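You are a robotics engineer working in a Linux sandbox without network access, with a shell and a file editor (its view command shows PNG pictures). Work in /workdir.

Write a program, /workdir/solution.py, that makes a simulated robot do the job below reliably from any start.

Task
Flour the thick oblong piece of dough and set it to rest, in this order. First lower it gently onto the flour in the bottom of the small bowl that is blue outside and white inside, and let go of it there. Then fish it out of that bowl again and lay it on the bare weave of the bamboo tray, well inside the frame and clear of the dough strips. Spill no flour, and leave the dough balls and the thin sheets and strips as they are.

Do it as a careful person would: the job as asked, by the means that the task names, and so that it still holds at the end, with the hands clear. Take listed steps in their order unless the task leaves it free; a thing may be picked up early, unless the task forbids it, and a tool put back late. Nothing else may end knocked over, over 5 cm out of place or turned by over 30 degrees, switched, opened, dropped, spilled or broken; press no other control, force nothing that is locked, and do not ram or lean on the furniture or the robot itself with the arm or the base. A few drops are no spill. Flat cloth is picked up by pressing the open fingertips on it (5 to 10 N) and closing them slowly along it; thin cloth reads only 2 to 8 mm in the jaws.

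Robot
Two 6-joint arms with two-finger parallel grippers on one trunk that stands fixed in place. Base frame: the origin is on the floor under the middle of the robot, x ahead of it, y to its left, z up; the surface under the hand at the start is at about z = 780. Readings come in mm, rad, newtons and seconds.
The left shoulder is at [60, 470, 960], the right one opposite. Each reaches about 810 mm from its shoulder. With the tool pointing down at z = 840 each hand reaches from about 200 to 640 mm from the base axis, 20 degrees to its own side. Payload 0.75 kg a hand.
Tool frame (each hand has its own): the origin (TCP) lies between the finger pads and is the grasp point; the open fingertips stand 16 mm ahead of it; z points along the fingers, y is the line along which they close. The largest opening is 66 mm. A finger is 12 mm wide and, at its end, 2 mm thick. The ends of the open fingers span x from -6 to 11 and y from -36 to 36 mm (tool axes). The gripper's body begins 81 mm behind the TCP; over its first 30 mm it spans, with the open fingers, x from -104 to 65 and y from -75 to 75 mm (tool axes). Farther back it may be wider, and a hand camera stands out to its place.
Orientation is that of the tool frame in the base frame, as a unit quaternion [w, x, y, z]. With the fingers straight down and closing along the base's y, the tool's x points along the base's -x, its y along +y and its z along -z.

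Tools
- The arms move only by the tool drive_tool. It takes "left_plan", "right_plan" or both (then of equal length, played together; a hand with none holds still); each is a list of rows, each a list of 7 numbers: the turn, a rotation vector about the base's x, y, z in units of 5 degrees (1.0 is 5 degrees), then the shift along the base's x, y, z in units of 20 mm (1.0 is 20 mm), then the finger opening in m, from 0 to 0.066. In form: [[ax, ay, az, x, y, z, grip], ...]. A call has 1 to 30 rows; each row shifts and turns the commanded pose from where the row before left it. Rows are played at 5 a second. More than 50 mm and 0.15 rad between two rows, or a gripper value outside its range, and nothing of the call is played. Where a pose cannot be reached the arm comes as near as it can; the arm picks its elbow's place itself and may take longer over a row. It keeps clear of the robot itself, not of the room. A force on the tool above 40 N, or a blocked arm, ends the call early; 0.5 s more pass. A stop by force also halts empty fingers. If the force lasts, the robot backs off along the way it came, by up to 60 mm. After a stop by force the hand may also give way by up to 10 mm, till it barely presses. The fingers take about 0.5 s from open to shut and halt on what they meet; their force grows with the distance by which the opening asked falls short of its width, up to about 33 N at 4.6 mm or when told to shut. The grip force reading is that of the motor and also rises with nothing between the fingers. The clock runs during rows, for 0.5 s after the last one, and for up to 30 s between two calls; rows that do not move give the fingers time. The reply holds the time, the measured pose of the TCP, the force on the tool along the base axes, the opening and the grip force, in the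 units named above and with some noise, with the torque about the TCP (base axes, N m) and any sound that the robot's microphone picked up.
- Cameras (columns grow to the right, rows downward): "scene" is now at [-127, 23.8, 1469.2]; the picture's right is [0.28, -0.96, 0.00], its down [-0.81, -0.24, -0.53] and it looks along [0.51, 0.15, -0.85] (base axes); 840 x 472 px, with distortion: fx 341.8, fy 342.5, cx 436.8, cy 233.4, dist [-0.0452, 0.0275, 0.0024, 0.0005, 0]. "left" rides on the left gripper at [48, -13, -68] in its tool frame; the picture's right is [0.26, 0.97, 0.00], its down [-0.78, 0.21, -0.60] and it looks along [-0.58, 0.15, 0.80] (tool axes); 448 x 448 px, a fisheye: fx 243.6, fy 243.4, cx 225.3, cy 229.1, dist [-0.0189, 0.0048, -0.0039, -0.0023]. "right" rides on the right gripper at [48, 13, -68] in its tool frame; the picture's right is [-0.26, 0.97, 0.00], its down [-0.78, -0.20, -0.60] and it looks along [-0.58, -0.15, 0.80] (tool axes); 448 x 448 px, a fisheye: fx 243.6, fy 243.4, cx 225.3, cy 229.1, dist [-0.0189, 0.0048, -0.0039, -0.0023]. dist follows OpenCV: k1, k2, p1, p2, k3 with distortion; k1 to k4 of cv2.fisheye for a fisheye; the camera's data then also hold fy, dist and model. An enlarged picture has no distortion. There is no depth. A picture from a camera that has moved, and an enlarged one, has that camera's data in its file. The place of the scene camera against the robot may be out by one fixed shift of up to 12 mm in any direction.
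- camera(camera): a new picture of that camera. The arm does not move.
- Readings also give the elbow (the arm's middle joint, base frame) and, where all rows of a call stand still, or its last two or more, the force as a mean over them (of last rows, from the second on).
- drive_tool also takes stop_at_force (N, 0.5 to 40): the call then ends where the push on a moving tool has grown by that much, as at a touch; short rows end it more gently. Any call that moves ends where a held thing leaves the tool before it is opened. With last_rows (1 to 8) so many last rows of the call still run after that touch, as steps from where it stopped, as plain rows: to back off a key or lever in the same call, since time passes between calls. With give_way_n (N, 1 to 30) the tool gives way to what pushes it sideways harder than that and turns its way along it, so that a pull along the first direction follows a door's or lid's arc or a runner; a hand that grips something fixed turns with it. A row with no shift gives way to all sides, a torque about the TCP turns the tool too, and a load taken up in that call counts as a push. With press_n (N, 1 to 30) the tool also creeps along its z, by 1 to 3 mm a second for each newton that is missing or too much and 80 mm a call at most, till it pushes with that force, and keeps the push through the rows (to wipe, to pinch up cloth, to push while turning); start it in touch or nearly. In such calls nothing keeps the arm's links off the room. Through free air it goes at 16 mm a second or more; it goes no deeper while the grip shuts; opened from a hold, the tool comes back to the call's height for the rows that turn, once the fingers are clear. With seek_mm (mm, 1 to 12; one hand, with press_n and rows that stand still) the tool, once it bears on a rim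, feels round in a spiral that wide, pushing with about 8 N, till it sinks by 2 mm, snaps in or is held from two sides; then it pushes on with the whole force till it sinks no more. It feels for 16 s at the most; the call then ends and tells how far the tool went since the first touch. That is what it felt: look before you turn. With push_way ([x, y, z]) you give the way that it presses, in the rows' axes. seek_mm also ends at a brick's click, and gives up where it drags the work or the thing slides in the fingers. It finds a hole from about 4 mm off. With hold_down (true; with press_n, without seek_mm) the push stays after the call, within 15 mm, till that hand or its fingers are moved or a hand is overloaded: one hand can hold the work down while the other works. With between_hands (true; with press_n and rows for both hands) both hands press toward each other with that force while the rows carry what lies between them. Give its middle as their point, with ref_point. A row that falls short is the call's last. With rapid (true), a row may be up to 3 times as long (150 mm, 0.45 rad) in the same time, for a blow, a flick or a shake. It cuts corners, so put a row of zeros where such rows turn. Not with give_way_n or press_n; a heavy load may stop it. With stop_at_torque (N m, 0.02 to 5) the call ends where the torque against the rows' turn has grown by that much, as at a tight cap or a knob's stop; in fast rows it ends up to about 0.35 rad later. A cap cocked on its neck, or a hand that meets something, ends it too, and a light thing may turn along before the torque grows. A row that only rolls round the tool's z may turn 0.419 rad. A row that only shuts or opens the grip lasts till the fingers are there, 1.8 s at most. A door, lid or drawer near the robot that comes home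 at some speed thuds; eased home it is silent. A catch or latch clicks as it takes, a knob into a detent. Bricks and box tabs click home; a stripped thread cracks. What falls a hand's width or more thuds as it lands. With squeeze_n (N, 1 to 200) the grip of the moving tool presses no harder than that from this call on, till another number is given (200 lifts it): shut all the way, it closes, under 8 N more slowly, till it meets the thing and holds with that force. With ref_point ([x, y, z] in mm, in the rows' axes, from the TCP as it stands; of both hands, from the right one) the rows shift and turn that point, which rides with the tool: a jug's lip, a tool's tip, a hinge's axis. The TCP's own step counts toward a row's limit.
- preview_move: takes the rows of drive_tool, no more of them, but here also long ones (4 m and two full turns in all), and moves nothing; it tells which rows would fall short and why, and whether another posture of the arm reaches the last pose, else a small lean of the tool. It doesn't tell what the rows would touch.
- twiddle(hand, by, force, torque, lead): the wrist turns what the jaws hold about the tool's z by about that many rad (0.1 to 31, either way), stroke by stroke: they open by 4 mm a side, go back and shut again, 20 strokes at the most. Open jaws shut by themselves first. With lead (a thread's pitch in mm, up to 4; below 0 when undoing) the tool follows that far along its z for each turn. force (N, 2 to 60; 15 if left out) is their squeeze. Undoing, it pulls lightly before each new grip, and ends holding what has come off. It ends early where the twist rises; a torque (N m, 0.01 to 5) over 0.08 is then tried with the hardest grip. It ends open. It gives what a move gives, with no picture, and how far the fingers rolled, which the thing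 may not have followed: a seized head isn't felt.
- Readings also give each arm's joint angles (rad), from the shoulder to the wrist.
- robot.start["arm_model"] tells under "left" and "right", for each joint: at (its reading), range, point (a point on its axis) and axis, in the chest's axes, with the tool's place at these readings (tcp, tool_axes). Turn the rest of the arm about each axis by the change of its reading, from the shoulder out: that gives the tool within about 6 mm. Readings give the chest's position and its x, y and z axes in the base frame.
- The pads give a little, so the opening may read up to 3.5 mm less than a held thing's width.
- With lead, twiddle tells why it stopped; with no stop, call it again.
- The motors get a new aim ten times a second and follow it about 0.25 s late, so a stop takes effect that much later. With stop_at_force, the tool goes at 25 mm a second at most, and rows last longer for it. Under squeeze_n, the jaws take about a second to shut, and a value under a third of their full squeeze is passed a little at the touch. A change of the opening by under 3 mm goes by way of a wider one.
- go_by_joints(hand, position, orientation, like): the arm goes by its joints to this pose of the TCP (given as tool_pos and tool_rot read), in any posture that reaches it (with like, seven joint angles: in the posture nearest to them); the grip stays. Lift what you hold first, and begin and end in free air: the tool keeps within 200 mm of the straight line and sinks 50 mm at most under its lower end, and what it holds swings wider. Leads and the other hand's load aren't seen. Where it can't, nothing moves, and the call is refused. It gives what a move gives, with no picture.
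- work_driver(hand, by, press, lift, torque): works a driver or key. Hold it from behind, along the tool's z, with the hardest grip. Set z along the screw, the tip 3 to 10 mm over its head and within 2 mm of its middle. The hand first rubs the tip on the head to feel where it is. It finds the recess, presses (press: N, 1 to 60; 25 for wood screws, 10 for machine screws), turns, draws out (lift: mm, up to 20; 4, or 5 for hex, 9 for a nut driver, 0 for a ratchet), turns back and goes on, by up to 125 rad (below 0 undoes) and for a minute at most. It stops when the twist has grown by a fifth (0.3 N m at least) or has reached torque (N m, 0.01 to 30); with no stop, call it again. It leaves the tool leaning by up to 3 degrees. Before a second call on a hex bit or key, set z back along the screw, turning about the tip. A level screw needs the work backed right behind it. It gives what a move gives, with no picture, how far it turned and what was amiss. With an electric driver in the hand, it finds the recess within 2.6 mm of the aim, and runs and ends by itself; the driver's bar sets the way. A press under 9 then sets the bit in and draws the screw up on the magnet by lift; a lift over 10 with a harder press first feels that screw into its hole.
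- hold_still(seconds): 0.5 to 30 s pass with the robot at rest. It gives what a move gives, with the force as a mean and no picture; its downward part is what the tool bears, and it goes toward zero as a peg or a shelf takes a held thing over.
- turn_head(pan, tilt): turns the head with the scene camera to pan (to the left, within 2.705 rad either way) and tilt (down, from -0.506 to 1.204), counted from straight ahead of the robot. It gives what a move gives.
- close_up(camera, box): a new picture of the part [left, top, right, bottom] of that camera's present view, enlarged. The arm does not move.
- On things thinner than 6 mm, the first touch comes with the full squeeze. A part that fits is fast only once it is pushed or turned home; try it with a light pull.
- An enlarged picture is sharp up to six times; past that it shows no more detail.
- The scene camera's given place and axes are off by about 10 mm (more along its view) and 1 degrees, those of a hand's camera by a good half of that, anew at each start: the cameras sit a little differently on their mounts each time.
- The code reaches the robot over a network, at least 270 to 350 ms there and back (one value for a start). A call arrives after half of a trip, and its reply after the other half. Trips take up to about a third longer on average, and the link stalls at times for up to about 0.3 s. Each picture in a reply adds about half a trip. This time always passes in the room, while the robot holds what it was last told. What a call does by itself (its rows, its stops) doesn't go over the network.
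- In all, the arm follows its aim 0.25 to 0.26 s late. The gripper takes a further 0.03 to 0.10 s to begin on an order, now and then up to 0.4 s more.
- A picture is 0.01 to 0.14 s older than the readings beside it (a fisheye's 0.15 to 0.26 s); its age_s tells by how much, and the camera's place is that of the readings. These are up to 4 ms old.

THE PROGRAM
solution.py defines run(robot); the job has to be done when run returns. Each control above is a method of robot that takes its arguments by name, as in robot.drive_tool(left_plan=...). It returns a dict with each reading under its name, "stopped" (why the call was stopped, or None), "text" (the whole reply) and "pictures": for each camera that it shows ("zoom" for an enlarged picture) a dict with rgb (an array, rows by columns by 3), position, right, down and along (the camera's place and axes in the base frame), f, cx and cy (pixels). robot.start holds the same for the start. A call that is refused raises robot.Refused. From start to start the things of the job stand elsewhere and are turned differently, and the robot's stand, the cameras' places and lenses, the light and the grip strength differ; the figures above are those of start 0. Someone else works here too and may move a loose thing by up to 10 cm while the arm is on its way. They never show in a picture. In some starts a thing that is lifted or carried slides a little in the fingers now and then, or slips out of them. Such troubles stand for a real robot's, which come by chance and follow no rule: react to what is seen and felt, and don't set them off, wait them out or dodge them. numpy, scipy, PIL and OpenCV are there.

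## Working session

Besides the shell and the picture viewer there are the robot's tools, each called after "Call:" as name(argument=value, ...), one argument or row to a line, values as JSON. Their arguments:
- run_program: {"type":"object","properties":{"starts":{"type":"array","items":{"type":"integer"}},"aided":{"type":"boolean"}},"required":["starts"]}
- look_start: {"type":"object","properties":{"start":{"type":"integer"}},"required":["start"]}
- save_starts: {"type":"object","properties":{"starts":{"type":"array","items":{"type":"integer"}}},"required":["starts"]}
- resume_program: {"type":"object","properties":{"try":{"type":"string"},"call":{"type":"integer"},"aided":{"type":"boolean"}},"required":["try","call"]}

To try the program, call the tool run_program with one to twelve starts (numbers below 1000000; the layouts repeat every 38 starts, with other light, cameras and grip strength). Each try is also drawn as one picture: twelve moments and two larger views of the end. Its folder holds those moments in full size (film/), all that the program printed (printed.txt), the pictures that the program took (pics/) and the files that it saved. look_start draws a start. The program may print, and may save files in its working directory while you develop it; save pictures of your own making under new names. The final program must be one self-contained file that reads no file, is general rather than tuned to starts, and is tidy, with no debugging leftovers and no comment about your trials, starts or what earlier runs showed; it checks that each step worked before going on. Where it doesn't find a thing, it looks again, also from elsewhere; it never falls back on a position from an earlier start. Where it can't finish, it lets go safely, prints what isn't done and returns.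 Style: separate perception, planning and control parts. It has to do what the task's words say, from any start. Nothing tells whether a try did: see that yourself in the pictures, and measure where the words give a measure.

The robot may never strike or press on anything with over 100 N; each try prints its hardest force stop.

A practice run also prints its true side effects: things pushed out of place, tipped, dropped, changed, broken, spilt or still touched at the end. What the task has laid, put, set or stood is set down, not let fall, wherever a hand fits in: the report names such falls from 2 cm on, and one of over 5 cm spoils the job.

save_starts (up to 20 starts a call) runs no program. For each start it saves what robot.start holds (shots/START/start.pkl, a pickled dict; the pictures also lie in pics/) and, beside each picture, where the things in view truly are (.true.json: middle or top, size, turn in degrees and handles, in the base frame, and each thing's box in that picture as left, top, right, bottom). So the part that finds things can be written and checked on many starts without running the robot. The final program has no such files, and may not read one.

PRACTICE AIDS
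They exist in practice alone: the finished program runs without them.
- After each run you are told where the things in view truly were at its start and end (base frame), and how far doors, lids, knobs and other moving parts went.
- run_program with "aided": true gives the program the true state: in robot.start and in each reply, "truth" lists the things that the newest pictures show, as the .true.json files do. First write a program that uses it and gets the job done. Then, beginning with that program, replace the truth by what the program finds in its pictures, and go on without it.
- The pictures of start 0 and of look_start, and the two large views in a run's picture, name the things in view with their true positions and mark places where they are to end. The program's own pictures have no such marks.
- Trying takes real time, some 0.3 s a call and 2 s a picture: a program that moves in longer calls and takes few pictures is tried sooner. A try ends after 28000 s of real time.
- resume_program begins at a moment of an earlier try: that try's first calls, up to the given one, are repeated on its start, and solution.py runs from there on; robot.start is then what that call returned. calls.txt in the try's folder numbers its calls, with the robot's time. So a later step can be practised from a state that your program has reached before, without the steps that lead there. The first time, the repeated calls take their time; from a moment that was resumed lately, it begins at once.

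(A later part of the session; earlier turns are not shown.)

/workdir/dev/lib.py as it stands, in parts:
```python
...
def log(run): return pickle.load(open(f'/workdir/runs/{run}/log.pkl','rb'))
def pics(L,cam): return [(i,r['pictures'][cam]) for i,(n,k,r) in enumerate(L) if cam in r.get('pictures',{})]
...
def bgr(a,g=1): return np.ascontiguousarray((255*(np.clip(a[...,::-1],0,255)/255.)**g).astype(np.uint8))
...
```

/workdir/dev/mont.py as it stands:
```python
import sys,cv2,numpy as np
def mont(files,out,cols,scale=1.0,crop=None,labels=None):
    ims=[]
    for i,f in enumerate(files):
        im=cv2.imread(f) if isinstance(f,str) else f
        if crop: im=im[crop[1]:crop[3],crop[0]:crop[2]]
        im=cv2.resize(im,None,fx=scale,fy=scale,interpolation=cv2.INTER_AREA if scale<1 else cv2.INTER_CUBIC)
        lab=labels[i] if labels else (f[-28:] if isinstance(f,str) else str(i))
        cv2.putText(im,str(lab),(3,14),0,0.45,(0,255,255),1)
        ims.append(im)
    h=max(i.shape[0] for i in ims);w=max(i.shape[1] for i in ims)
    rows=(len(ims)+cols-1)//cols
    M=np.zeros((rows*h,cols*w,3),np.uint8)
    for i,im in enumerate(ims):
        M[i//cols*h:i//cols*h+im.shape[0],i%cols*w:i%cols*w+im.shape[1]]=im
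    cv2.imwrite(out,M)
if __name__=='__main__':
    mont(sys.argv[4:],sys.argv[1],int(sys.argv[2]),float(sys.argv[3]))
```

```bash
cd /workdir; cat src/i_job.py dev/wrap.py dev/lib.py dev/mkx.py dev/x9.py dev/build.sh; ls runs
```

```text
# ======================================================================
# The job
# ======================================================================

class Job:
    """Works in rounds: each clears the view, looks at the table and moves the dough one stage on."""

    ROUNDS = 14

    def __init__(self, robot):
        link = Link(robot)
        self.arms = [Arm(link, side) for side in ("left", "right")]
        self.head = Head(link)
        self.floured = False
        self.taken_from = None       # the site and the yaw of the newest pick
        self.left_at = None          # where the dough was set down, unless it has been lifted since
        self.last_place = None       # where a hand last had it
        self.measured_bowl = None    # the bowl's place as a hand has just seen it

    def stand_back(self):
        """Puts a held dough back where it was taken and parks both arms."""
        for arm in self.arms:
            if arm.holding:
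                site, yaw = self.taken_from
                arm.rise(CARRY_Z + 20)
                arm.move(at_height(site.place, CARRY_Z + 20), posture(arm, site, yaw)[0], 25.0)
                self.set_down(arm, site, yaw)
            elif arm.gap < 15:
                arm.let_go(BOWL_GAP)
            arm.park()

    def survey(self):
        picture = self.head.shoot()
        scene = Scene(self.head.view(picture))
        measured, self.measured_bowl = self.measured_bowl, None
        if scene.complete and measured is not None and np.linalg.norm(scene.bowl - measured) < 70:
            self.head.true_up(scene.view, at_height(scene.bowl, RIM_Z), at_height(measured, RIM_Z))
            scene = Scene(self.head.view(picture))
        if not scene.complete:
            self.head.look_elsewhere()
            raise Trouble("the bowl and the tray are not both in sight")
        return scene

    def find_dough(self, scene):
        """The dough by the head's camera, or else by a hand where the dough last was."""
        dough = scene.dough(np.array([arm.shoulder for arm in self.arms]), self.last_place)
        if dough is not None:
            return dough
        place, self.last_place = self.last_place, None
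        if place is None:
            self.head.look_elsewhere()
            raise Trouble("the dough is not in sight")
        site = site_at(scene, place)
        arm = min(self.arms, key=lambda arm: (not arm.calibrated, lean_at(arm, site)))
        dough = hover(arm, site, outward_yaw(arm, site.place))
        arm.park()
        return dough

    def set_down(self, arm, site, yaw):
        self.left_at = set_down(arm, site, yaw)
        if site.in_bowl:
            self.measured_bowl = self.left_at.place
        arm.rise(CARRY_Z, 8.0)

    def transfer(self, arm, scene, source, yaw, goal):
        self.taken_from = source, yaw
        try:
            pick(arm, source, yaw)
            self.left_at = None
            yaw = yaw_for(sorted(self.arms, key=lambda other: other is not arm), goal)
            carry(arm, detour(scene, source.place, goal.place), goal, yaw)
            if goal.z == WEAVE_Z and not lies_as_before(scene.view, self.head.view(self.head.shoot()), scene.weave):
                raise Trouble("the tray has been moved")
            self.set_down(arm, goal, yaw)
        finally:
            self.last_place = arm.tips[:2]

    def advance(self):
        """One round. True once the dough lies where it should."""
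        self.stand_back()
        scene = self.survey()
        dough = self.find_dough(scene)
        source, yaw = site_at(scene, middle_of(dough.outline)), plan_grasp(dough).yaw
        was_set_down = self.left_at is not None and self.left_at.z == source.z
        self.floured |= was_set_down and source.in_bowl
        if self.floured and was_set_down and depth_inside(scene.weave, dough.outline).min() > 20:
            return True
        goal = tray_site(self.arms, scene.weave) if self.floured else site_at(scene, scene.bowl)
        able = [arm for arm in self.arms if can_work_at(arm, source, yaw)]
        if not able:
            raise Trouble("the dough lies out of reach")
        arm = min(able, key=lambda arm: (not can_work_at(arm, goal), lean_at(arm, source, yaw)))
        if not arm.calibrated and np.linalg.norm(calibrate(arm, scene.bowl) - scene.bowl) > 50:
            raise Trouble("the bowl is not where it was seen")
        if not can_work_at(arm, goal):
            goal = relay_site(self.arms, scene, source.place)
        self.transfer(arm, scene, source, yaw, goal)
        return False

    def give_up(self):
        for arm in self.arms:
            with suppress(Trouble):
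                if arm.holding:
                    arm.ease_down(arm.tips[2] - 20, TABLE_Z)
                    arm.let_go(BOWL_GAP)
                arm.park()
        print("Not done: the dough is " + ("floured, but not" if self.floured else "neither floured nor")
              + " seen to rest well inside the tray.")

    def run(self):
        for _ in range(self.ROUNDS):
            try:
                if self.advance():
                    print("Done: the floured dough rests on the tray's bare weave.")
                    return
            except Trouble as trouble:
                print(f"Looking again, since {trouble}.")
        self.give_up()


def run(robot):
    Job(robot).run()

# ---------------- dev wrapper ----------------
from copy import copy
import pickle, traceback, time as _time
np.set_printoptions(precision=1,suppress=True,linewidth=200)
_log=[]; _seen={}
_call=Link.call
def _c(self,name,**k):
    r=_call(self,name,**k); _log.append((name,k,r))
    if r.get('stopped'): print('   STOP',r['stopped'][:90])
    if 'ound' in r.get('text','') or 'thud' in r.get('text',''): print('   SOUND',[l for l in r['text'].split('\n') if 'ound' in l or 'thud' in l])
    if r.get('pictures'): print(f'[{len(_log)-1}] pic',list(r['pictures']))
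    for t in r.get('truth') or []:
        if t['name'] in('flattened dough piece','cereal bowl','bamboo tray') and (t['name'] not in _seen or np.linalg.norm(np.array(t['centre'])-_seen[t['name']])>1.5):
            _seen[t['name']]=np.array(t['centre']); print('      TRUE',t['name'],t['centre'],t.get('top_z',''))
    return r
Link.call=_c
_move=Arm.move
def _m(self,tips,axes,step=30.):
    q0=self._joints(); l0=self.lead.copy(); goal=list(self._path(tips,axes,step))[-1]
    try: _move(self,tips,axes,step)
    finally:
        q1=self._joints(); _log[-1][2]['dbg']=dict(side=self.side,q0=q0,l0=l0,q1=q1,l1=self.lead.copy(),qg=self.kinematics.inverse(*goal,q1))
        p,R=self.pose; h,t=split_axes(R)
        print(f'[{len(_log)-1}] t{self.link.readings["t"]:.0f}',self.side[0],p,'err',p-tips,'rot',np.degrees(rotation_vector(R@axes.T)),f'hd {np.degrees(h):.0f} lean {np.degrees(np.linalg.norm(t)):.0f}','F',self._reading('force').round(),'gap',self._reading('finger_gap'),self._reading('finger_force'))
Arm.move=_m
def _wrapf(name,fmt):
    f=globals()[name]
    def g(*a,**k):
        r=f(*a,**k); print('   ',name,fmt(r,a)); return r
    globals()[name]=g
_wrapf('plan_grasp',lambda r,a:f'{r.place} yaw {np.degrees(r.yaw):.0f} w {r.width:.1f} mid {middle_of(a[0][0])} area {cv2.contourArea(a[0][0].astype(np.float32)):.0f}')
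_wrapf('fit_hand_error',lambda r,a:f'{np.degrees(r[0].tilt)} {r[0].lift[2]:.1f} bowl {r[1]} misfit {r[2]:.2f} mount {a[0].error}')
_wrapf('see_bowl',lambda r,a:r)
def _wrapm(name):
    f=getattr(Arm,name)
    def g(self,*a,**k):
        f(self,*a,**k); print(f'[{len(_log)-1}] t{self.link.readings["t"]:.0f}',name,np.array(a),self.tips,'F',self._reading('force').round(),'gap',self._reading('finger_gap'),self._reading('finger_force'))
    setattr(Arm,name,g)
_wrapm('sink');_wrapm('grip');_wrapm('let_go')
for _n in('tray_site','relay_site','detour','lies_as_before','site_at'): _wrapf(_n,lambda r,a:r)
_wrapf('yaw_for',lambda r,a:round(np.degrees(r)))
_fd=find_dough; _tops=[]
def find_dough(top,*a):
    r=_fd(top,*a); t=copy(top); t.rgb=np.clip(t.rgb+.5,0,255).astype(np.uint8); d=dict(t.__dict__); d.pop('xy'); _tops.append((len(_log)-1,d,a,r and r[0])); return r
_fb=find_dough_in_bowl
def find_dough_in_bowl(view,bowl):
    r=_fb(view,bowl); t=TopView(view,bowl,74.,802.,1.); t.rgb=np.clip(t.rgb+.5,0,255).astype(np.uint8); d=dict(t.__dict__); d.pop('xy'); _tops.append((len(_log)-1,d,'bowl',r and r[0])); return r
_view=Arm.view
def _v(self,shot,*a):
    shot.picture['dbg']=dict(mount=self.camera.error,err=np.r_[np.degrees(self.error.tilt),self.error.lift[2]],gap=shot.gap,loaded=shot.loaded); return _view(self,shot,*a)
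Arm.view=_v
_run=run
def run(robot):
    _log.append(('start',{},robot.start))
    try: _run(robot)
    except Exception: print(traceback.format_exc())
    finally:
        pickle.dump(_log,open('log.pkl','wb')); pickle.dump(_tops,open('tops.pkl','wb')); print('\n'*3000)
import glob,pickle,json,sys,time
for f in sorted(glob.glob('/workdir/src/*.py')): exec(open(f).read())
from mont import mont
np.set_printoptions(precision=2,suppress=True,linewidth=200)
def start(s): return pickle.load(open(f'/workdir/shots/{s}/start.pkl','rb'))
def truth(s):
    T={}
    for c in ['scene','left','right']:
        for t in json.load(open(f'/workdir/shots/{s%38}/pics/000_{c}.true.json'))['things']: T.setdefault(t['name'],t)
    return T
def log(run): return pickle.load(open(f'/workdir/runs/{run}/log.pkl','rb'))
def pics(L,cam): return [(i,r['pictures'][cam]) for i,(n,k,r) in enumerate(L) if cam in r.get('pictures',{})]
def pose(r,h):
    q=r[h+'_tool_rot']; return np.array(r[h+'_tool_pos'],float),Rotation.from_quat(list(q[1:])+[q[0]]).as_matrix()
def last(L,i):
    while 'left_tool_pos' not in L[i][2]: i-=1
    return L[i][2]
def bgr(a,g=1): return np.ascontiguousarray((255*(np.clip(a[...,::-1],0,255)/255.)**g).astype(np.uint8))
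class _Lk: pass
def hview(L,i):
    """hand view of call i as the program had it"""
    side,p=list(L[i][2]['pictures'].items())[0]
    lk=_Lk(); lk.readings=L[0][2]; a=Arm(lk,side)
    d=p.get('dbg')
    if d is None:
        d=dict([q['dbg'] for j,q in pics(L,side) if j<i and 'dbg' in q][-1]); d['gap']=last(L,i)[side+'_finger_gap']; d['loaded']=d['gap']<15
    a.camera.error=d['mount']; a.error=HandError(a.shoulder,d['err'])
    return a.view(Shot(p,d['gap'],d['loaded']))
def true(L,i,name='flatt'):
    for j in range(i%len(L),-1,-1):
        for t in L[j][2].get('truth') or []:
            if t['name'].startswith(name): return t
def gray(f,lo,hi): return cv2.applyColorMap(np.clip((f-lo)/(hi-lo)*255,0,255).astype(np.uint8),cv2.COLORMAP_TURBO)
# mkx.py run call side xfile 'PLAN=...'
from lib import *
import os
r,c,side,xf,extra=sys.argv[1:6]; L=log(r); d=[p['dbg'] for i,p in pics(L,side) if i<int(c) and 'dbg' in p][-1]
bw=find_bowl(View(L[5][2]['pictures']['zoom']),TABLE_FRONT,(300.,500.))
os.system('/workdir/dev/build.sh')
open('/workdir/solution.py','a').write(f"\nAM={L[0][2]['arm_model']!r}\nERR={d['err'].tolist()}\nMNT={d['mount'].tolist()}\nBW={bw.tolist()}\n{extra}\n"+open(xf).read())

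def _run(robot):
    link=Link(robot)
    pk={c:link.call('camera',camera=c)['pictures'][c] for c in('right','scene')}
    link.readings=dict(robot.start,pictures=pk,arm_model=AM)
    a=Arm(link,'right'); a.error=HandError(a.shoulder,ERR); a.camera.error=np.array(MNT); a.asked_gap=2.5; a.holding=True
    P,R=a.pose; u,v=View(pk['scene']).project(np.array([*BW,795.]))
    def zoom(): link.call('close_up',camera='scene',box=[int(u-32),int(v-32),int(u+32),int(v+32)])
    def show():
        a.move(at_height(P,830),R,7.); a.move(at_height(P,880),R,12.); a.move(at_height(P+(0,-130,0),885),R); zoom()
    def down(z):
        a.move(at_height(P,880),R); a.move(at_height(P,830),R,8.); a.move(at_height(P,808),R,5.); a.ease_down(z+1,z)
    a.move(at_height(P,830),R,7.); show()
    for z,g in PLAN:
        down(z)
        if g:
            a.let_go(g); a.move(at_height(P,840),R,5.); a.let_go(40); a.shoot(); a.move(at_height(P,812),R,5.); a.ease_down(801,801); a.grip()
        show()
#!/bin/bash
cd /workdir
if [ "$1" = final ]; then cat src/*.py > solution.py; else cat src/*.py dev/wrap.py > solution.py; fi
python -c "import ast;ast.parse(open('/workdir/solution.py').read())" && wc -l solution.py
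003_start19
004_start2
005_start2
006_start2
007_start2
008_start2
009_start2
009_start9
010_start0
010_start14
010_start19
010_start2
010_start28
010_start8
011_start14
012_start2
012_start28
012_start8
013_start2
013_start28
013_start8
014_start8
015_start8
016_start14
016_start2
016_start8
017_start2
018_start2
019_start0
019_start1
019_start19
019_start3
019_start5
019_start8
020_start19
020_start3
020_start4
020_start5
020_start6
020_start7
021_start19
021_start3
021_start4
021_start5
021_start6
021_start7
022_start7
```

```bash
cd /workdir; ls runs/021_start3 runs/022_start7; for r in 019_start0 019_start1 019_start8 021_start19 021_start3 021_start4 021_start5 021_start6 021_start7 022_start7; do echo == $r; ls runs/$r | tr '\n' ' '; echo; done; cat dev/flour.py; cat dev/lg.sh; dev/lg.sh runs/022_start7 | head -120
```

```text
runs/021_start3:
calls.txt
film
film.png
log.pkl
pics
printed.txt
solution.py
tops.pkl

runs/022_start7:
calls.txt
film
film.png
log.pkl
pics
printed.txt
solution.py
tops.pkl
== 019_start0
calls.txt film film.png log.pkl pics printed.txt solution.py tops.pkl 
== 019_start1
calls.txt film film.png log.pkl pics printed.txt solution.py tops.pkl 
== 019_start8
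calls.txt film film.png log.pkl pics printed.txt solution.py tops.pkl 
== 021_start19
calls.txt film film.png log.pkl pics printed.txt solution.py tops.pkl 
== 021_start3
calls.txt film film.png log.pkl pics printed.txt solution.py tops.pkl 
== 021_start4
calls.txt film film.png log.pkl pics printed.txt solution.py tops.pkl 
== 021_start5
calls.txt film film.png log.pkl pics printed.txt solution.py tops.pkl 
== 021_start6
calls.txt film film.png log.pkl pics printed.txt solution.py tops.pkl 
== 021_start7
calls.txt film film.png log.pkl pics printed.txt solution.py tops.pkl 
== 022_start7
calls.txt film film.png log.pkl pics printed.txt solution.py tops.pkl 
from lib import *
import re
ims=[];lab=[]
for a in sys.argv[1:]:
  for d in sorted(glob.glob(f'/workdir/runs/{a}*')):
    r=d.split('/')[-1]; L=log(r); Z=pics(L,'zoom')
    if true(L,-1)['centre'][0]<550: continue
    col=[]
    for i,p in (Z[0],Z[-1]):
        v=View(p); b=find_bowl(v,TABLE_FRONT,(300.,500.)); t=TopView(v,b,42,790,.6).rgb; col.append(bgr(t/np.percentile(t,99)*255,2.2))
    ims.append(np.vstack(col)); lab.append(r.replace('_start','s'))
    b=np.array(true(L,0,'cereal')['centre'][:2]); out=[]
    for l in open(d+'/printed.txt'):
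        m=re.search(r'(grip|let_go) \[[^]]*\] \[([^]]*)\] F \[([^]]*)\]',l)
        if m:
            p=np.array(m[2].split(),float)
            if np.linalg.norm(p[:2]-b)<40: out.append(f'{m[1]} z {p[2]}')
    print(r,out)
mont(ims,'/tmp/m.png',10,1,labels=lab);print('ok')
#!/bin/bash
grep -v '^$' /workdir/runs/$1/printed.txt | sed -n "${2:-p}" | grep -v 'pic\|site_at' | sed 's/flattened dough piece/D/; s/rot \[[^]]*\]//' | cut -c1-140grep: /workdir/runs/runs/022_start7/printed.txt: No such file or directory
```

```bash
cd /workdir/dev; python - <<'E'
from lib import *
L=log('021_start7')
names=set()
for n,k,r in L:
    for t in r.get('truth') or []:
        if t['name'] not in names:
            names.add(t['name']); print(t)
E
```

```text
{'name': 'flattened dough piece', 'centre': [427.0, -165.0, 784.0], 'corners': [[450.0, -132.0, 788.0], [401.0, -132.0, 782.0], [397.0, -195.0, 782.0], [446.0, -201.0, 788.0]], 'top_z': 789.0}
{'name': 'cereal bowl', 'centre': [304.0, 57.0, 814.0], 'size': [150.0, 148.0, 68.0], 'yaw': -105.0, 'tilt': 0, 'foot_top_z': [780.0, 848.0]}
{'name': 'bamboo tray', 'centre': [730.0, 473.0, 796.0], 'size': [420.0, 490.0, 32.0], 'yaw': -90.0, 'tilt': 0, 'foot_top_z': [780.0, 812.0]}
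{'name': 'floury dough bowl', 'centre': [608.0, 108.0, 827.0], 'size': [252.0, 248.0, 94.0], 'yaw': -90.0, 'tilt': 0, 'foot_top_z': [780.0, 875.0]}
{'name': 'dough lump', 'centre': [616.0, 124.0, 827.0], 'corners': [[698.0, 122.0, 829.0], [602.0, 205.0, 822.0], [543.0, 101.0, 809.0], [634.0, 37.0, 820.0]], 'top_z': 893.0}
{'name': 'purple spatula', 'centre': [522.0, -246.0, 784.0], 'size': [266.0, 60.0, 8.0], 'yaw': -151.0, 'tilt': 0, 'foot_top_z': [780.0, 788.0]}
{'name': 'pasta machine crank', 'centre': [503.0, -445.0, 871.0], 'handles': [[344.0, -381.0, 848.0]], 'moves': 'turns', 'axis': [1.0, -0.05, 0.0], 'pivot': [567.0, -469.0, 880.0], 'now': -0.0, 'shut_open': [0.0, 360.0]}
{'name': 'right wide noodle roller', 'centre': [562.0, -566.0, 887.0], 'moves': 'turns', 'axis': [-1.0, 0.05, 0.0], 'pivot': [562.0, -566.0, 887.0], 'now': 0.0, 'shut_open': [0.0, 360.0]}
{'name': 'right fine noodle roller', 'centre': [560.0, -602.0, 887.0], 'moves': 'turns', 'axis': [-1.0, 0.05, 0.0], 'pivot': [560.0, -602.0, 887.0], 'now': 0.0, 'shut_open': [0.0, 360.0]}
{'name': 'plain roller', 'centre': [566.0, -498.0, 880.0], 'moves': 'turns', 'axis': [-1.0, 0.05, 0.0], 'pivot': [566.0, -498.0, 880.0], 'now': -0.0, 'shut_open': [0.0, 360.0]}
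{'name': 'thickness dial', 'centre': [668.0, -486.0, 880.0], 'handles': [[669.0, -486.0, 880.0]], 'moves': 'turns', 'axis': [1.0, -0.05, 0.0], 'pivot': [654.0, -486.0, 880.0], 'now': 45.0, 'shut_open': [0.0, 270.0]}
{'name': 'left wide noodle roller', 'centre': [563.0, -549.0, 887.0], 'moves': 'turns', 'axis': [1.0, -0.05, 0.0], 'pivot': [563.0, -549.0, 887.0], 'now': 0.0, 'shut_open': [0.0, 360.0]}
{'name': 'dough sheet', 'centre': [676.0, -235.0, 782.0], 'corners': [[703.0, -131.0, 781.0], [649.0, -141.0, 781.0], [636.0, -323.0, 782.0], [702.0, -330.0, 781.0]], 'top_z': 783.0}
{'name': 'rested dough strip', 'centre': [863.0, 446.0, 791.0], 'corners': [[942.0, 431.0, 791.0], [942.0, 458.0, 791.0], [784.0, 461.0, 790.0], [784.0, 435.0, 791.0]], 'top_z': 791.0, 'own_corners': [[784.0, 461.0, 790.0], [784.0, 435.0, 791.0], [942.0, 431.0, 791.0], [942.0, 458.0, 791.0]], 'lies_open': 1.0}
{'name': 'rolling pin', 'centre': [710.0, 785.0, 808.0], 'size': [420.0, 55.0, 55.0], 'yaw': 0.0, 'tilt': 0, 'foot_top_z': [780.0, 835.0], 'handles': [[540.0, 785.0, 808.0], [880.0, 785.0, 808.0]]}
{'name': 'dough ball', 'centre': [853.0, 161.0, 796.0], 'corners': [[870.0, 174.0, 797.0], [843.0, 181.0, 796.0], [837.0, 148.0, 797.0], [864.0, 141.0, 796.0]], 'top_z': 814.0}
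```

```bash
cd /workdir; dev/lg.sh 022_start7 | head -120; cd dev; python - <<'E'
from lib import *
L=log('022_start7')
ims=[];lab=[]
for i,p in pics(L,'zoom'):
    a=p['rgb']; print(a.shape)
    ims.append(cv2.resize(bgr(a[120:380,120:330]/a.max()*255,2.0),None,fx=2,fy=2,interpolation=cv2.INTER_CUBIC)); lab.append(str(i))
mont(ims,'/tmp/m.png',3,1,labels=lab)
E
```

```text
      TRUE D [305.0, 57.0, 809.0] 835.0
      TRUE cereal bowl [304.0, 57.0, 814.0] 
      TRUE bamboo tray [730.0, 473.0, 796.0] 
      TRUE D [304.0, 55.0, 823.0] 850.0
[3] t86 r [298.9  65.3 819.4] err [ -0.6  -1.9 -10.6]  hd -85 lean 0 F [-4. -7. -7.] gap 3.8 4.1
      TRUE D [306.0, 56.0, 827.0] 854.0
[4] t87 r [300.5  65.8 823.7] err [ 0.9 -1.4 -6.3]  hd -85 lean 1 F [ 5. 10. -7.] gap 3.8 3.5
      TRUE D [304.0, 57.0, 880.0] 907.0
[5] t89 r [298.6  66.9 878. ] err [-0.9 -0.2 -2. ]  hd -85 lean 3 F [ 0.  0. -9.] gap 3.8 3.2
      TRUE D [307.0, -69.0, 899.0] 926.0
[6] t91 r [302.6 -59.2 896.6] err [ 3.   3.7 11.6]  hd -85 lean 3 F [ 9. 17. -1.] gap 3.8 3.3
      TRUE D [301.0, 54.0, 880.0] 907.0
[8] t93 r [296.1  64.2 877.1] err [-3.4 -3.  -2.9]  hd -84 lean 3 F [-11. -27.  -2.] gap 3.8 3.8
      TRUE D [308.0, 58.0, 833.0] 860.0
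[9] t95 r [303.2  67.8 830. ] err [ 3.7  0.6 -0. ]  hd -85 lean 2 F [-13. -26.   0.] gap 3.8 3.6
      TRUE D [305.0, 56.0, 810.0] 836.0
[10] t97 r [299.8  65.6 805.4] err [ 0.2 -1.5 -2.6]  hd -85 lean 1 F [3. 8. 5.] gap 3.8 3.4
      TRUE D [305.0, 55.0, 807.0] 833.0
[11] t98 sink [4.4] [299.5  65.3 801.6] F [ 1. -0.  4.] gap 3.8 3.7
[12] t100 sink [2.] [299.4  65.8 800.3] F [4. 6. 6.] gap 3.8 3.6
      TRUE D [305.0, 55.0, 804.0] 828.0
[13] t101 sink [2.] [299.1  64.8 796.7] F [3. 8. 5.] gap 3.8 3.4
      TRUE D [303.0, 55.0, 804.0] 827.0
[14] t103 let_go [16] [298.2  65.4 796.5] F [ 7. 16.  1.] gap 16.2 0.5
[15] t106 r [301.3  71.1 840.7] err [1.8 3.9 0.7]  hd -85 lean 2 F [ 8. 20. -5.] gap 16.2 0.0
[16] t108 let_go [40] [301.5  70.8 842.8] F [16. 35. -1.] gap 39.7 0.0
[18] t110 r [300.2  69.  816. ] err [0.6 1.8 4. ]  hd -85 lean 2 F [2. 5. 5.] gap 39.7 0.2
[19] t112 sink [12.] [299.9  68.1 804.2] F [2. 5. 6.] gap 39.7 0.0
[20] t113 sink [2.] [299.8  67.9 802.1] F [1. 3. 5.] gap 39.7 0.0
[21] t114 sink [2.] [299.8  68.  800. ] F [2. 5. 6.] gap 39.7 0.1
      TRUE D [305.0, 55.0, 804.0] 827.0
   STOP stopped in row 2 (right hand): the held thing left the tool; the commanded pose is now the
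[24] t120 grip [] [298.7  66.7 795. ] F [-1. -3. -0.] gap 4.1 2.4
      TRUE D [307.0, 56.0, 830.0] 856.0
[25] t122 r [300.5  67.  824.2] err [ 0.9 -0.2 -5.8]  hd -85 lean 1 F [-1. -3. -9.] gap 4.1 2.2
      TRUE D [305.0, 57.0, 885.0] 910.0
[26] t124 r [298.8  69.2 879.8] err [-0.8  2.  -0.2]  hd -85 lean 4 F [-1. -0. -9.] gap 4.1 2.4
      TRUE D [307.0, -69.0, 904.0] 929.0
[27] t126 r [302.3 -57.8 898.6] err [ 2.7  5.  13.6]  hd -85 lean 3 F [10. 18. -1.] gap 4.1 2.7
      TRUE D [302.0, 53.0, 880.0] 906.0
[29] t128 r [296.3  64.4 874.9] err [-3.2 -2.7 -5.1]  hd -85 lean 3 F [-12. -27.  -3.] gap 4.1 3.1
      TRUE D [306.0, 57.0, 837.0] 863.0
[30] t130 r [300.1  68.3 831.9] err [0.5 1.2 1.9]  hd -85 lean 2 F [ -8. -16.   2.] gap 4.1 2.3
      TRUE D [305.0, 53.0, 811.0] 837.0
[31] t132 r [299.3  64.2 804.8] err [-0.2 -2.9 -3.2]  hd -85 lean 1 F [4. 4. 5.] gap 4.1 2.7
      TRUE D [305.0, 53.0, 806.0] 830.0
[32] t134 sink [7.8] [299.4  64.4 798.2] F [3. 6. 5.] gap 4.1 2.3
[33] t135 sink [2.] [299.3  64.3 796.1] F [1. 2. 5.] gap 4.1 2.3
      TRUE D [305.0, 54.0, 804.0] 827.0
[34] t136 sink [2.] [299.   64.6 794.3] F [3. 6. 6.] gap 4.1 2.6
[35] t137 sink [2.] [299.1  64.6 793.3] F [3. 5. 5.] gap 3.9 3.0
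[36] t139 let_go [16] [299.7  64.6 793. ] F [ 7. 14.  2.] gap 16.3 0.1
[37] t142 r [296.8  66.5 833.3] err [-2.8 -0.7 -6.7]  hd -85 lean 1 F [ 8. 17. -4.] gap 16.3 0.0
[38] t144 let_go [40] [296.4  66.7 836.2] F [15. 32. -1.] gap 40.2 0.0
[40] t147 r [298.9  64.1 808.2] err [-0.7 -3.1 -3.8]  hd -85 lean 1 F [-0. -2.  5.] gap 40.2 0.0
[41] t148 sink [4.2] [300.   63.9 804.6] F [1. 5. 6.] gap 40.2 0.0
[42] t149 sink [2.] [300.   63.8 802.6] F [3. 5. 5.] gap 40.2 0.0
[43] t150 sink [2.] [299.8  63.1 799.6] F [-1. -2.  5.] gap 40.2 0.1
[45] t155 grip [] [300.1  62.2 796. ] F [ -5. -12.   3.] gap 3.6 4.3
      TRUE D [308.0, 62.0, 837.0] 863.0
[46] t156 r [301.6  70.5 833.1] err [2.  3.3 3.1]  hd -85 lean 2 F [-0. -3. -8.] gap 3.6 4.4
      TRUE D [304.0, 58.0, 880.0] 906.0
[47] t158 r [298.1  66.7 876.8] err [-1.4 -0.4 -3.2]  hd -85 lean 3 F [10. 24. -2.] gap 3.5 4.4
      TRUE D [307.0, -71.0, 898.0] 924.0
[48] t160 r [301.7 -62.4 895.1] err [ 2.1  0.5 10.1]  hd -85 lean 2 F [ 9. 17. -1.] gap 3.5 3.5
      TRUE D [304.0, 58.0, 879.0] 905.0
[50] t163 r [298.   66.8 875.4] err [-1.5 -0.4 -4.6]  hd -85 lean 3 F [-0. -1.  2.] gap 3.5 3.6
      TRUE D [307.0, 60.0, 834.0] 860.0
[51] t165 r [301.3  68.5 830.5] err [1.8 1.4 0.5]  hd -85 lean 2 F [-12. -28.  -2.] gap 3.5 4.0
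      TRUE D [306.0, 55.0, 810.0] 836.0
[52] t167 r [299.6  63.5 805.9] err [-0.  -3.7 -2.1]  hd -85 lean 1 F [ 0. -2.  4.] gap 3.5 3.4
      TRUE D [305.0, 55.0, 803.0] 826.0
[53] t169 sink [11.9] [299.5  64.  795.7] F [2. 5. 6.] gap 3.6 4.3
[54] t170 sink [2.] [299.4  64.2 794.2] F [3. 5. 6.] gap 3.6 4.3
      TRUE D [305.0, 55.0, 801.0] 822.0
[55] t171 sink [2.] [299.   63.6 791.7] F [ -6. -12.   5.] gap 3.6 3.8
[56] t172 sink [2.] [299.5  64.4 791. ] F [3. 7. 8.] gap 3.6 4.6
      TRUE D [306.0, 56.0, 800.0] 821.0
[57] t173 sink [2.] [299.6  64.7 790.5] F [2. 6. 8.] gap 3.6 4.4
[58] t174 sink [-1.8] [299.4  64.4 789.8] F [ 5. 12.  7.] gap 3.6 4.8
      TRUE D [304.0, 56.0, 828.0] 851.0
[59] t176 r [297.2  64.  820.6] err [-2.3 -3.1 -9.4]  hd -85 lean 1 F [-1. -2. -8.] gap 3.5 4.5
      TRUE D [305.0, 55.0, 880.0] 903.0
[60] t178 r [299.   64.5 873.6] err [-0.5 -2.6 -6.4]  hd -85 lean 3 F [  0.  -0. -10.] gap 3.5 4.9
      TRUE D [308.0, -67.0, 905.0] 929.0
[61] t180 r [303.4 -57.6 900. ] err [ 3.8  5.3 15. ]  hd -85 lean 3 F [10. 18. -1.] gap 3.5 4.5
      TRUE D [301.0, 56.0, 880.0] 904.0
[63] t183 r [294.4  64.7 874.8] err [-5.2 -2.4 -5.2]  hd -85 lean 3 F [-11. -27.  -3.] gap 3.5 3.8
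      TRUE D [310.0, 59.0, 835.0] 859.0
[64] t185 r [303.4  67.4 829.6] err [ 3.9  0.3 -0.4]  hd -85 lean 2 F [-14. -29.  -1.] gap 3.5 4.0
      TRUE D [306.0, 55.0, 813.0] 837.0
[65] t187 r [299.8  64.  806.7] err [ 0.2 -3.1 -1.3]  hd -85 lean 1 F [ 0. -2.  4.] gap 3.5 3.7
      TRUE D [306.0, 56.0, 803.0] 825.0
[66] t188 sink [12.7] [299.6  64.4 794.9] F [2. 5. 6.] gap 3.5 4.0
[67] t190 sink [2.] [299.8  64.5 793.3] F [3. 6. 6.] gap 3.5 4.4
      TRUE D [306.0, 56.0, 801.0] 822.0
[68] t191 sink [2.] [299.3  64.3 791.6] F [1. 2. 6.] gap 3.5 4.0
[69] t192 sink [2.] [299.3  64.6 790.3] F [4. 9. 8.] gap 3.5 4.1
[70] t195 let_go [40] [299.4  64.5 790.2] F [2. 2. 1.] gap 40.2 0.1
[71] t198 r [302.2  69.2 836.9] err [ 2.6  2.1 -3.1]  hd -85 lean 1 F [ 3.  7. -7.] gap 40.2 0.1
[72] t199 let_go [40] [302.2  69.5 837.7] F [ 3.  9. -7.] gap 40.2 0.1
[74] t202 r [297.4  65.6 810.3] err [-2.1 -1.5 -1.7]  hd -85 lean 1 F [3. 7. 5.] gap 40.2 0.0
[75] t203 sink [6.3] [297.6  66.1 806.4] F [4. 6. 7.] gap 40.2 0.1
[76] t204 sink [2.] [297.2  65.4 802.4] F [3. 6. 4.] gap 40.2 0.1
[77] t205 sink [2.] [297.2  65.  800. ] F [-1. -3.  4.] gap 40.2 0.1
      TRUE D [304.0, 56.0, 801.0] 821.0
   STOP stopped in row 2 (right hand): the held thing left the tool; the commanded pose is now the
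[80] t211 grip [] [296.4  64.2 795.2] F [-1. -1.  0.] gap 3.1 2.3
      TRUE D [307.0, 59.0, 830.0] 854.0
[81] t213 r [300.7  67.8 826.5] err [ 1.1  0.7 -3.5]  hd -85 lean 1 F [-2. -4. -7.] gap 3.2 3.0
      TRUE D [307.0, 60.0, 881.0] 905.0
[82] t215 r [300.9  69.  878.3] err [ 1.3  1.9 -1.7]  hd -85 lean 3 F [ 9. 25. -2.] gap 3.2 3.4
      TRUE D [306.0, -69.0, 900.0] 924.0
[83] t217 r [300.6 -60.  897.8] err [ 1.   2.8 12.8]  hd -85 lean 3 F [10. 18. -2.] gap 3.2 3.2
(475, 840, 3)
(475, 840, 3)
(475, 840, 3)
(475, 840, 3)
(475, 840, 3)
```

View /tmp/m.png

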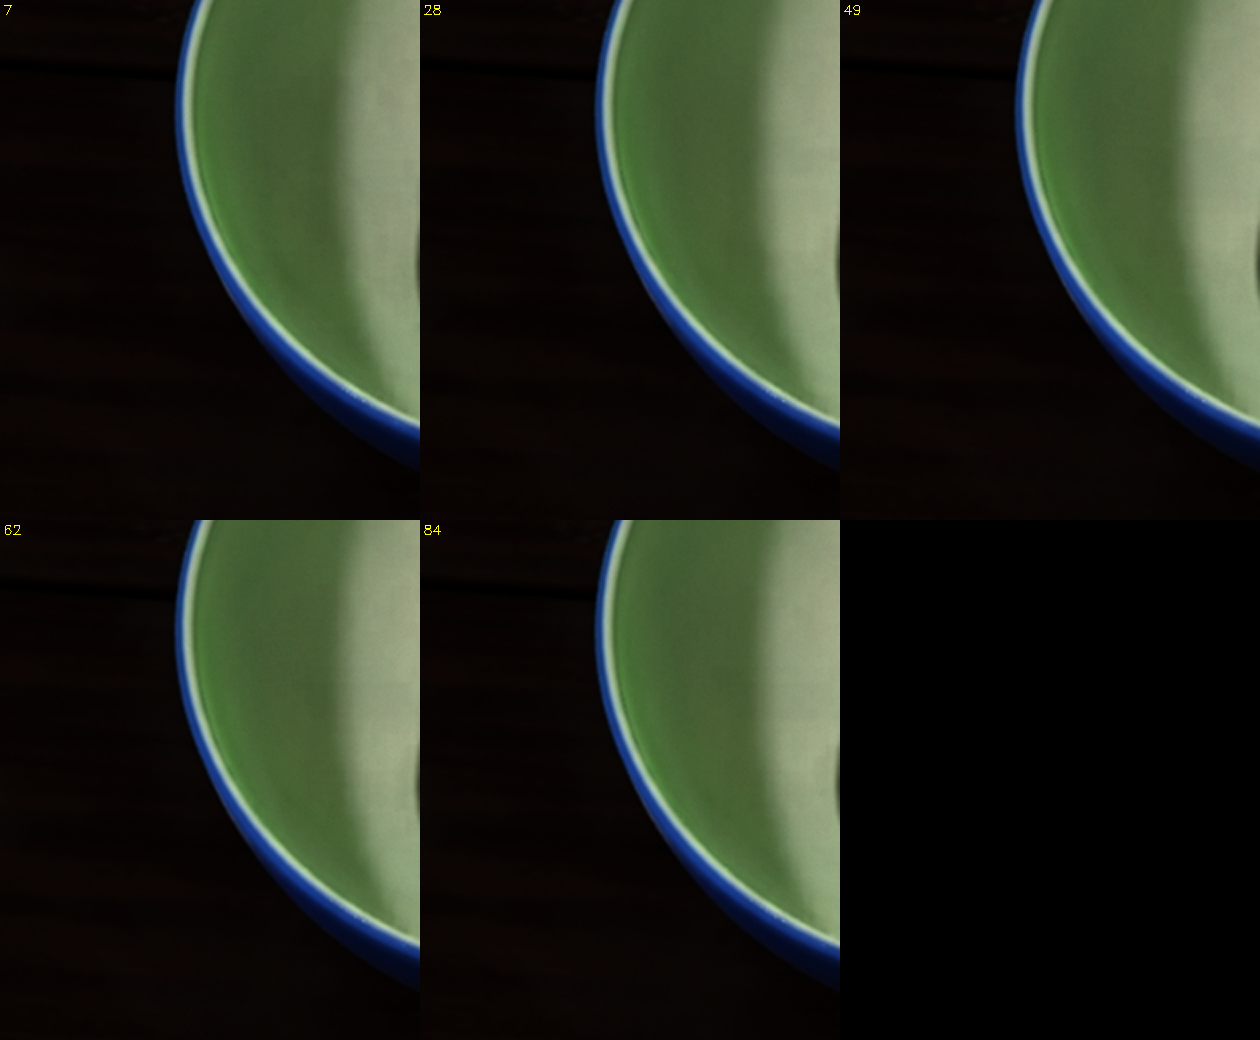

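```bash
cd /workdir/dev; python - <<'E'
from lib import *
L=log('022_start7')
ims=[];lab=[]
for i,p in pics(L,'zoom'):
    a=p['rgb']
    ims.append(cv2.resize(bgr(a[150:350,320:530]/a.max()*255,1.6),None,fx=2,fy=2,interpolation=cv2.INTER_CUBIC)); lab.append(str(i))
for i,p in pics(L,'zoom')[:4]:
    a=p['rgb']
    ims.append(cv2.resize(bgr(a[10:210,630:840]/a.max()*255,0.8),None,fx=2,fy=2,interpolation=cv2.INTER_CUBIC)); lab.append(str(i))
mont(ims,'/tmp/m.png',3,1,labels=lab)
E
```

```text
(no output)
```

View /tmp/m.png

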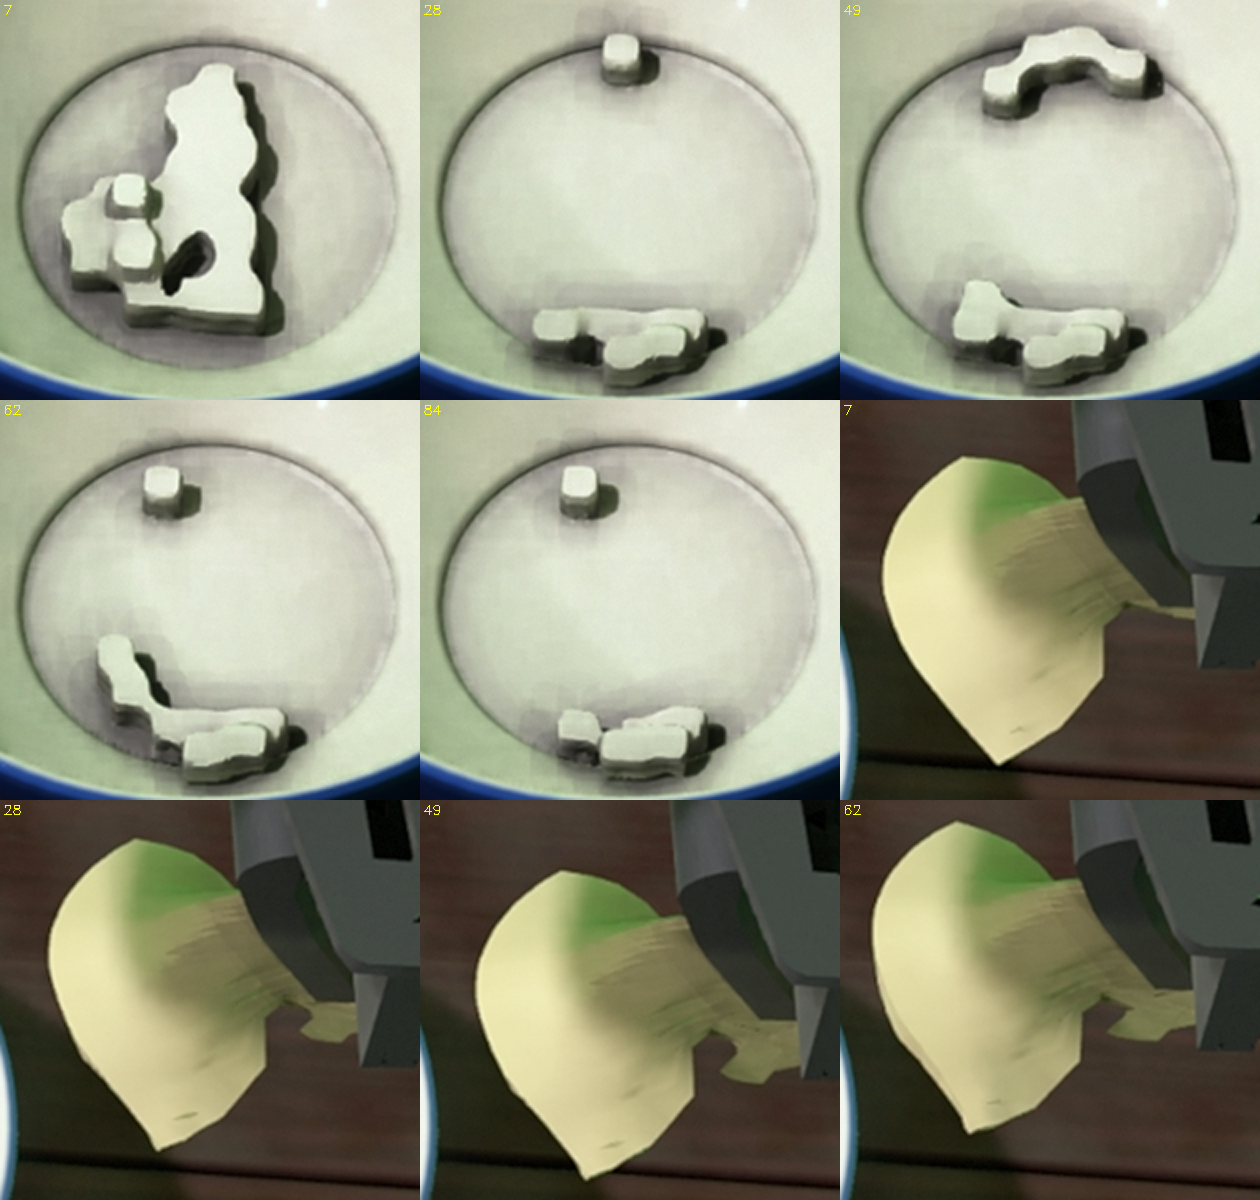

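```bash
cd /workdir; dev/lg.sh 021_start3 | grep -n 'TRUE\|Looking\|let_go\|grip\|STOP\|SOUND\|Not done\|sink' | cut -c1-130 | tail -70; tail -5 runs/021_start3/calls.txt
```

```text
1:      TRUE D [427.0, -215.0, 784.0] 789.0
2:      TRUE cereal bowl [303.0, 143.0, 814.0] 
3:      TRUE bamboo tray [680.0, 440.0, 796.0] 
26:Looking again, since the right hand does not see the dough.
38:Looking again, since the right hand does not see the dough.
51:[58] t94 sink [12.] [ 426.1 -213.4  783.8] F [ 6.  5. 10.] gap 65.8 0.1
52:[59] t95 sink [2.] [ 426.2 -213.4  783.7] F [ 4.  4. 13.] gap 65.3 0.0
53:[60] t96 sink [2.] [ 426.3 -213.4  783.7] F [ 2.  3. 15.] gap 65.2 0.1
54:[61] t98 sink [-2.9] [ 426.3 -213.4  783.6] F [-3. -2. 11.] gap 65.2 0.0
55:      TRUE D [424.0, -216.0, 789.0] 807.0
56:[63] t104 grip [] [ 427.2 -213.5  783.6] F [-0. -1.  9.] gap 4.3 5.2
57:      TRUE D [426.0, -217.0, 825.0] 848.0
59:      TRUE D [427.0, -216.0, 876.0] 899.0
63:      TRUE D [362.0, -175.0, 877.0] 901.0
65:      TRUE D [306.0, -58.0, 874.0] 898.0
67:      TRUE D [303.0, -56.0, 808.0] 832.0
69:      TRUE D [303.0, -57.0, 791.0] 814.0
70:[69] t117 sink [18.1] [307.4 -57.2 786.2] F [3. 5. 6.] gap 4.6 4.8
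71:      TRUE D [302.0, -57.0, 789.0] 811.0
72:[70] t118 sink [2.] [306.8 -57.9 784. ] F [-1. -2.  5.] gap 4.7 5.4
73:[71] t119 sink [2.] [307.1 -57.8 783. ] F [-1. -1.  6.] gap 4.7 5.1
74:[72] t120 sink [2.] [307.1 -57.8 782.6] F [-2. -3.  8.] gap 4.7 5.1
75:[73] t124 let_go [66.] [316.1 -58.8 783. ] F [5. 0. 8.] gap 65.3 0.1
97:[96] t163 sink [13.4] [299.  -54.2 781.4] F [-0.  2.  5.] gap 39.7 0.1
98:[97] t164 sink [2.] [299.2 -54.7 780.7] F [-2.  5.  8.] gap 39.5 0.0
99:[98] t165 sink [2.] [299.4 -54.7 780.7] F [  9. -17.  12.] gap 39.7 0.5
100:[99] t166 sink [-2.3] [299.3 -54.7 780.7] F [-5. 13.  6.] gap 39.7 0.8
101:      TRUE D [300.0, -57.0, 788.0] 810.0
102:[101] t170 grip [] [299.  -55.2 780.7] F [-3.  7.  7.] gap 8.7 2.6
103:   STOP stopped in row 6 (left hand): the held thing left the tool; the commanded pose is now the 
104:      TRUE D [301.0, -59.0, 823.0] 851.0
105:      TRUE D [300.0, -55.0, 818.0] 847.0
107:      TRUE D [301.0, -58.0, 880.0] 909.0
111:      TRUE D [299.0, -40.0, 877.0] 907.0
113:      TRUE D [310.0, 158.0, 890.0] 919.0
116:      TRUE D [307.0, 142.0, 874.0] 903.0
119:      TRUE D [308.0, 138.0, 872.0] 902.0
122:      TRUE D [308.0, 140.0, 860.0] 890.0
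125:      TRUE D [307.0, 139.0, 831.0] 861.0
127:      TRUE D [306.0, 141.0, 811.0] 839.0
129:      TRUE D [307.0, 140.0, 803.0] 827.0
130:[117] t193 sink [12.8] [304.3 140.2 793.9] F [ 2. -3.  7.] gap 2.8 4.0
131:[118] t194 sink [2.] [304.2 140.2 792.8] F [ 2. -3.  8.] gap 2.8 3.7
132:[119] t195 sink [2.] [304.7 139.7 791.6] F [ 2. -2. 10.] gap 3.3 4.0
133:      TRUE D [307.0, 139.0, 801.0] 823.0
134:[120] t196 sink [2.] [304.8 139.4 789.6] F [ 3. -2. 10.] gap 2.8 4.4
135:      TRUE D [316.0, 147.0, 802.0] 821.0
136:[121] t200 let_go [40.] [305.2 139.7 789.4] F [ 0.  2. -0.] gap 40.6 0.1
145:Looking again, since the left hand does not see the dough.
152:Looking again, since the left hand does not see the dough.
159:Looking again, since the left hand does not see the dough.
166:Looking again, since the left hand does not see the dough.
173:Looking again, since the left hand does not see the dough.
180:Looking again, since the left hand does not see the dough.
187:Looking again, since the left hand does not see the dough.
193:Looking again, since the left hand does not see the dough.
200:Looking again, since the left hand does not see the dough.
206:Looking again, since the left hand does not see the dough.
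208:Not done: the dough is floured, but not seen to rest well inside the tray.
198 325.9 s camera
199 326.5 s camera
200 328.6 s drive_tool
201 329.0 s camera
202 332.4 s drive_tool
```

```bash
cd /workdir/dev; python flour.py 019 021 016 013
```

```text
019_start0 ['let_go z 790.5', 'grip z 790.2']
019_start1 ['let_go z 790.9', 'grip z 789.8']
019_start8 ['let_go z 796.1', 'grip z 788.9']
021_start19 ['let_go z 788.3', 'grip z 789.6']
021_start4 ['let_go z 792.6', 'grip z 791.4']
021_start5 ['let_go z 789.1', 'grip z 789.0']
021_start7 ['let_go z 790.5', 'grip z 790.2']
016_start14 ['let_go z 793.2', 'grip z 790.4']
016_start2 ['let_go z 789.6', 'grip z 788.5']
ok
```

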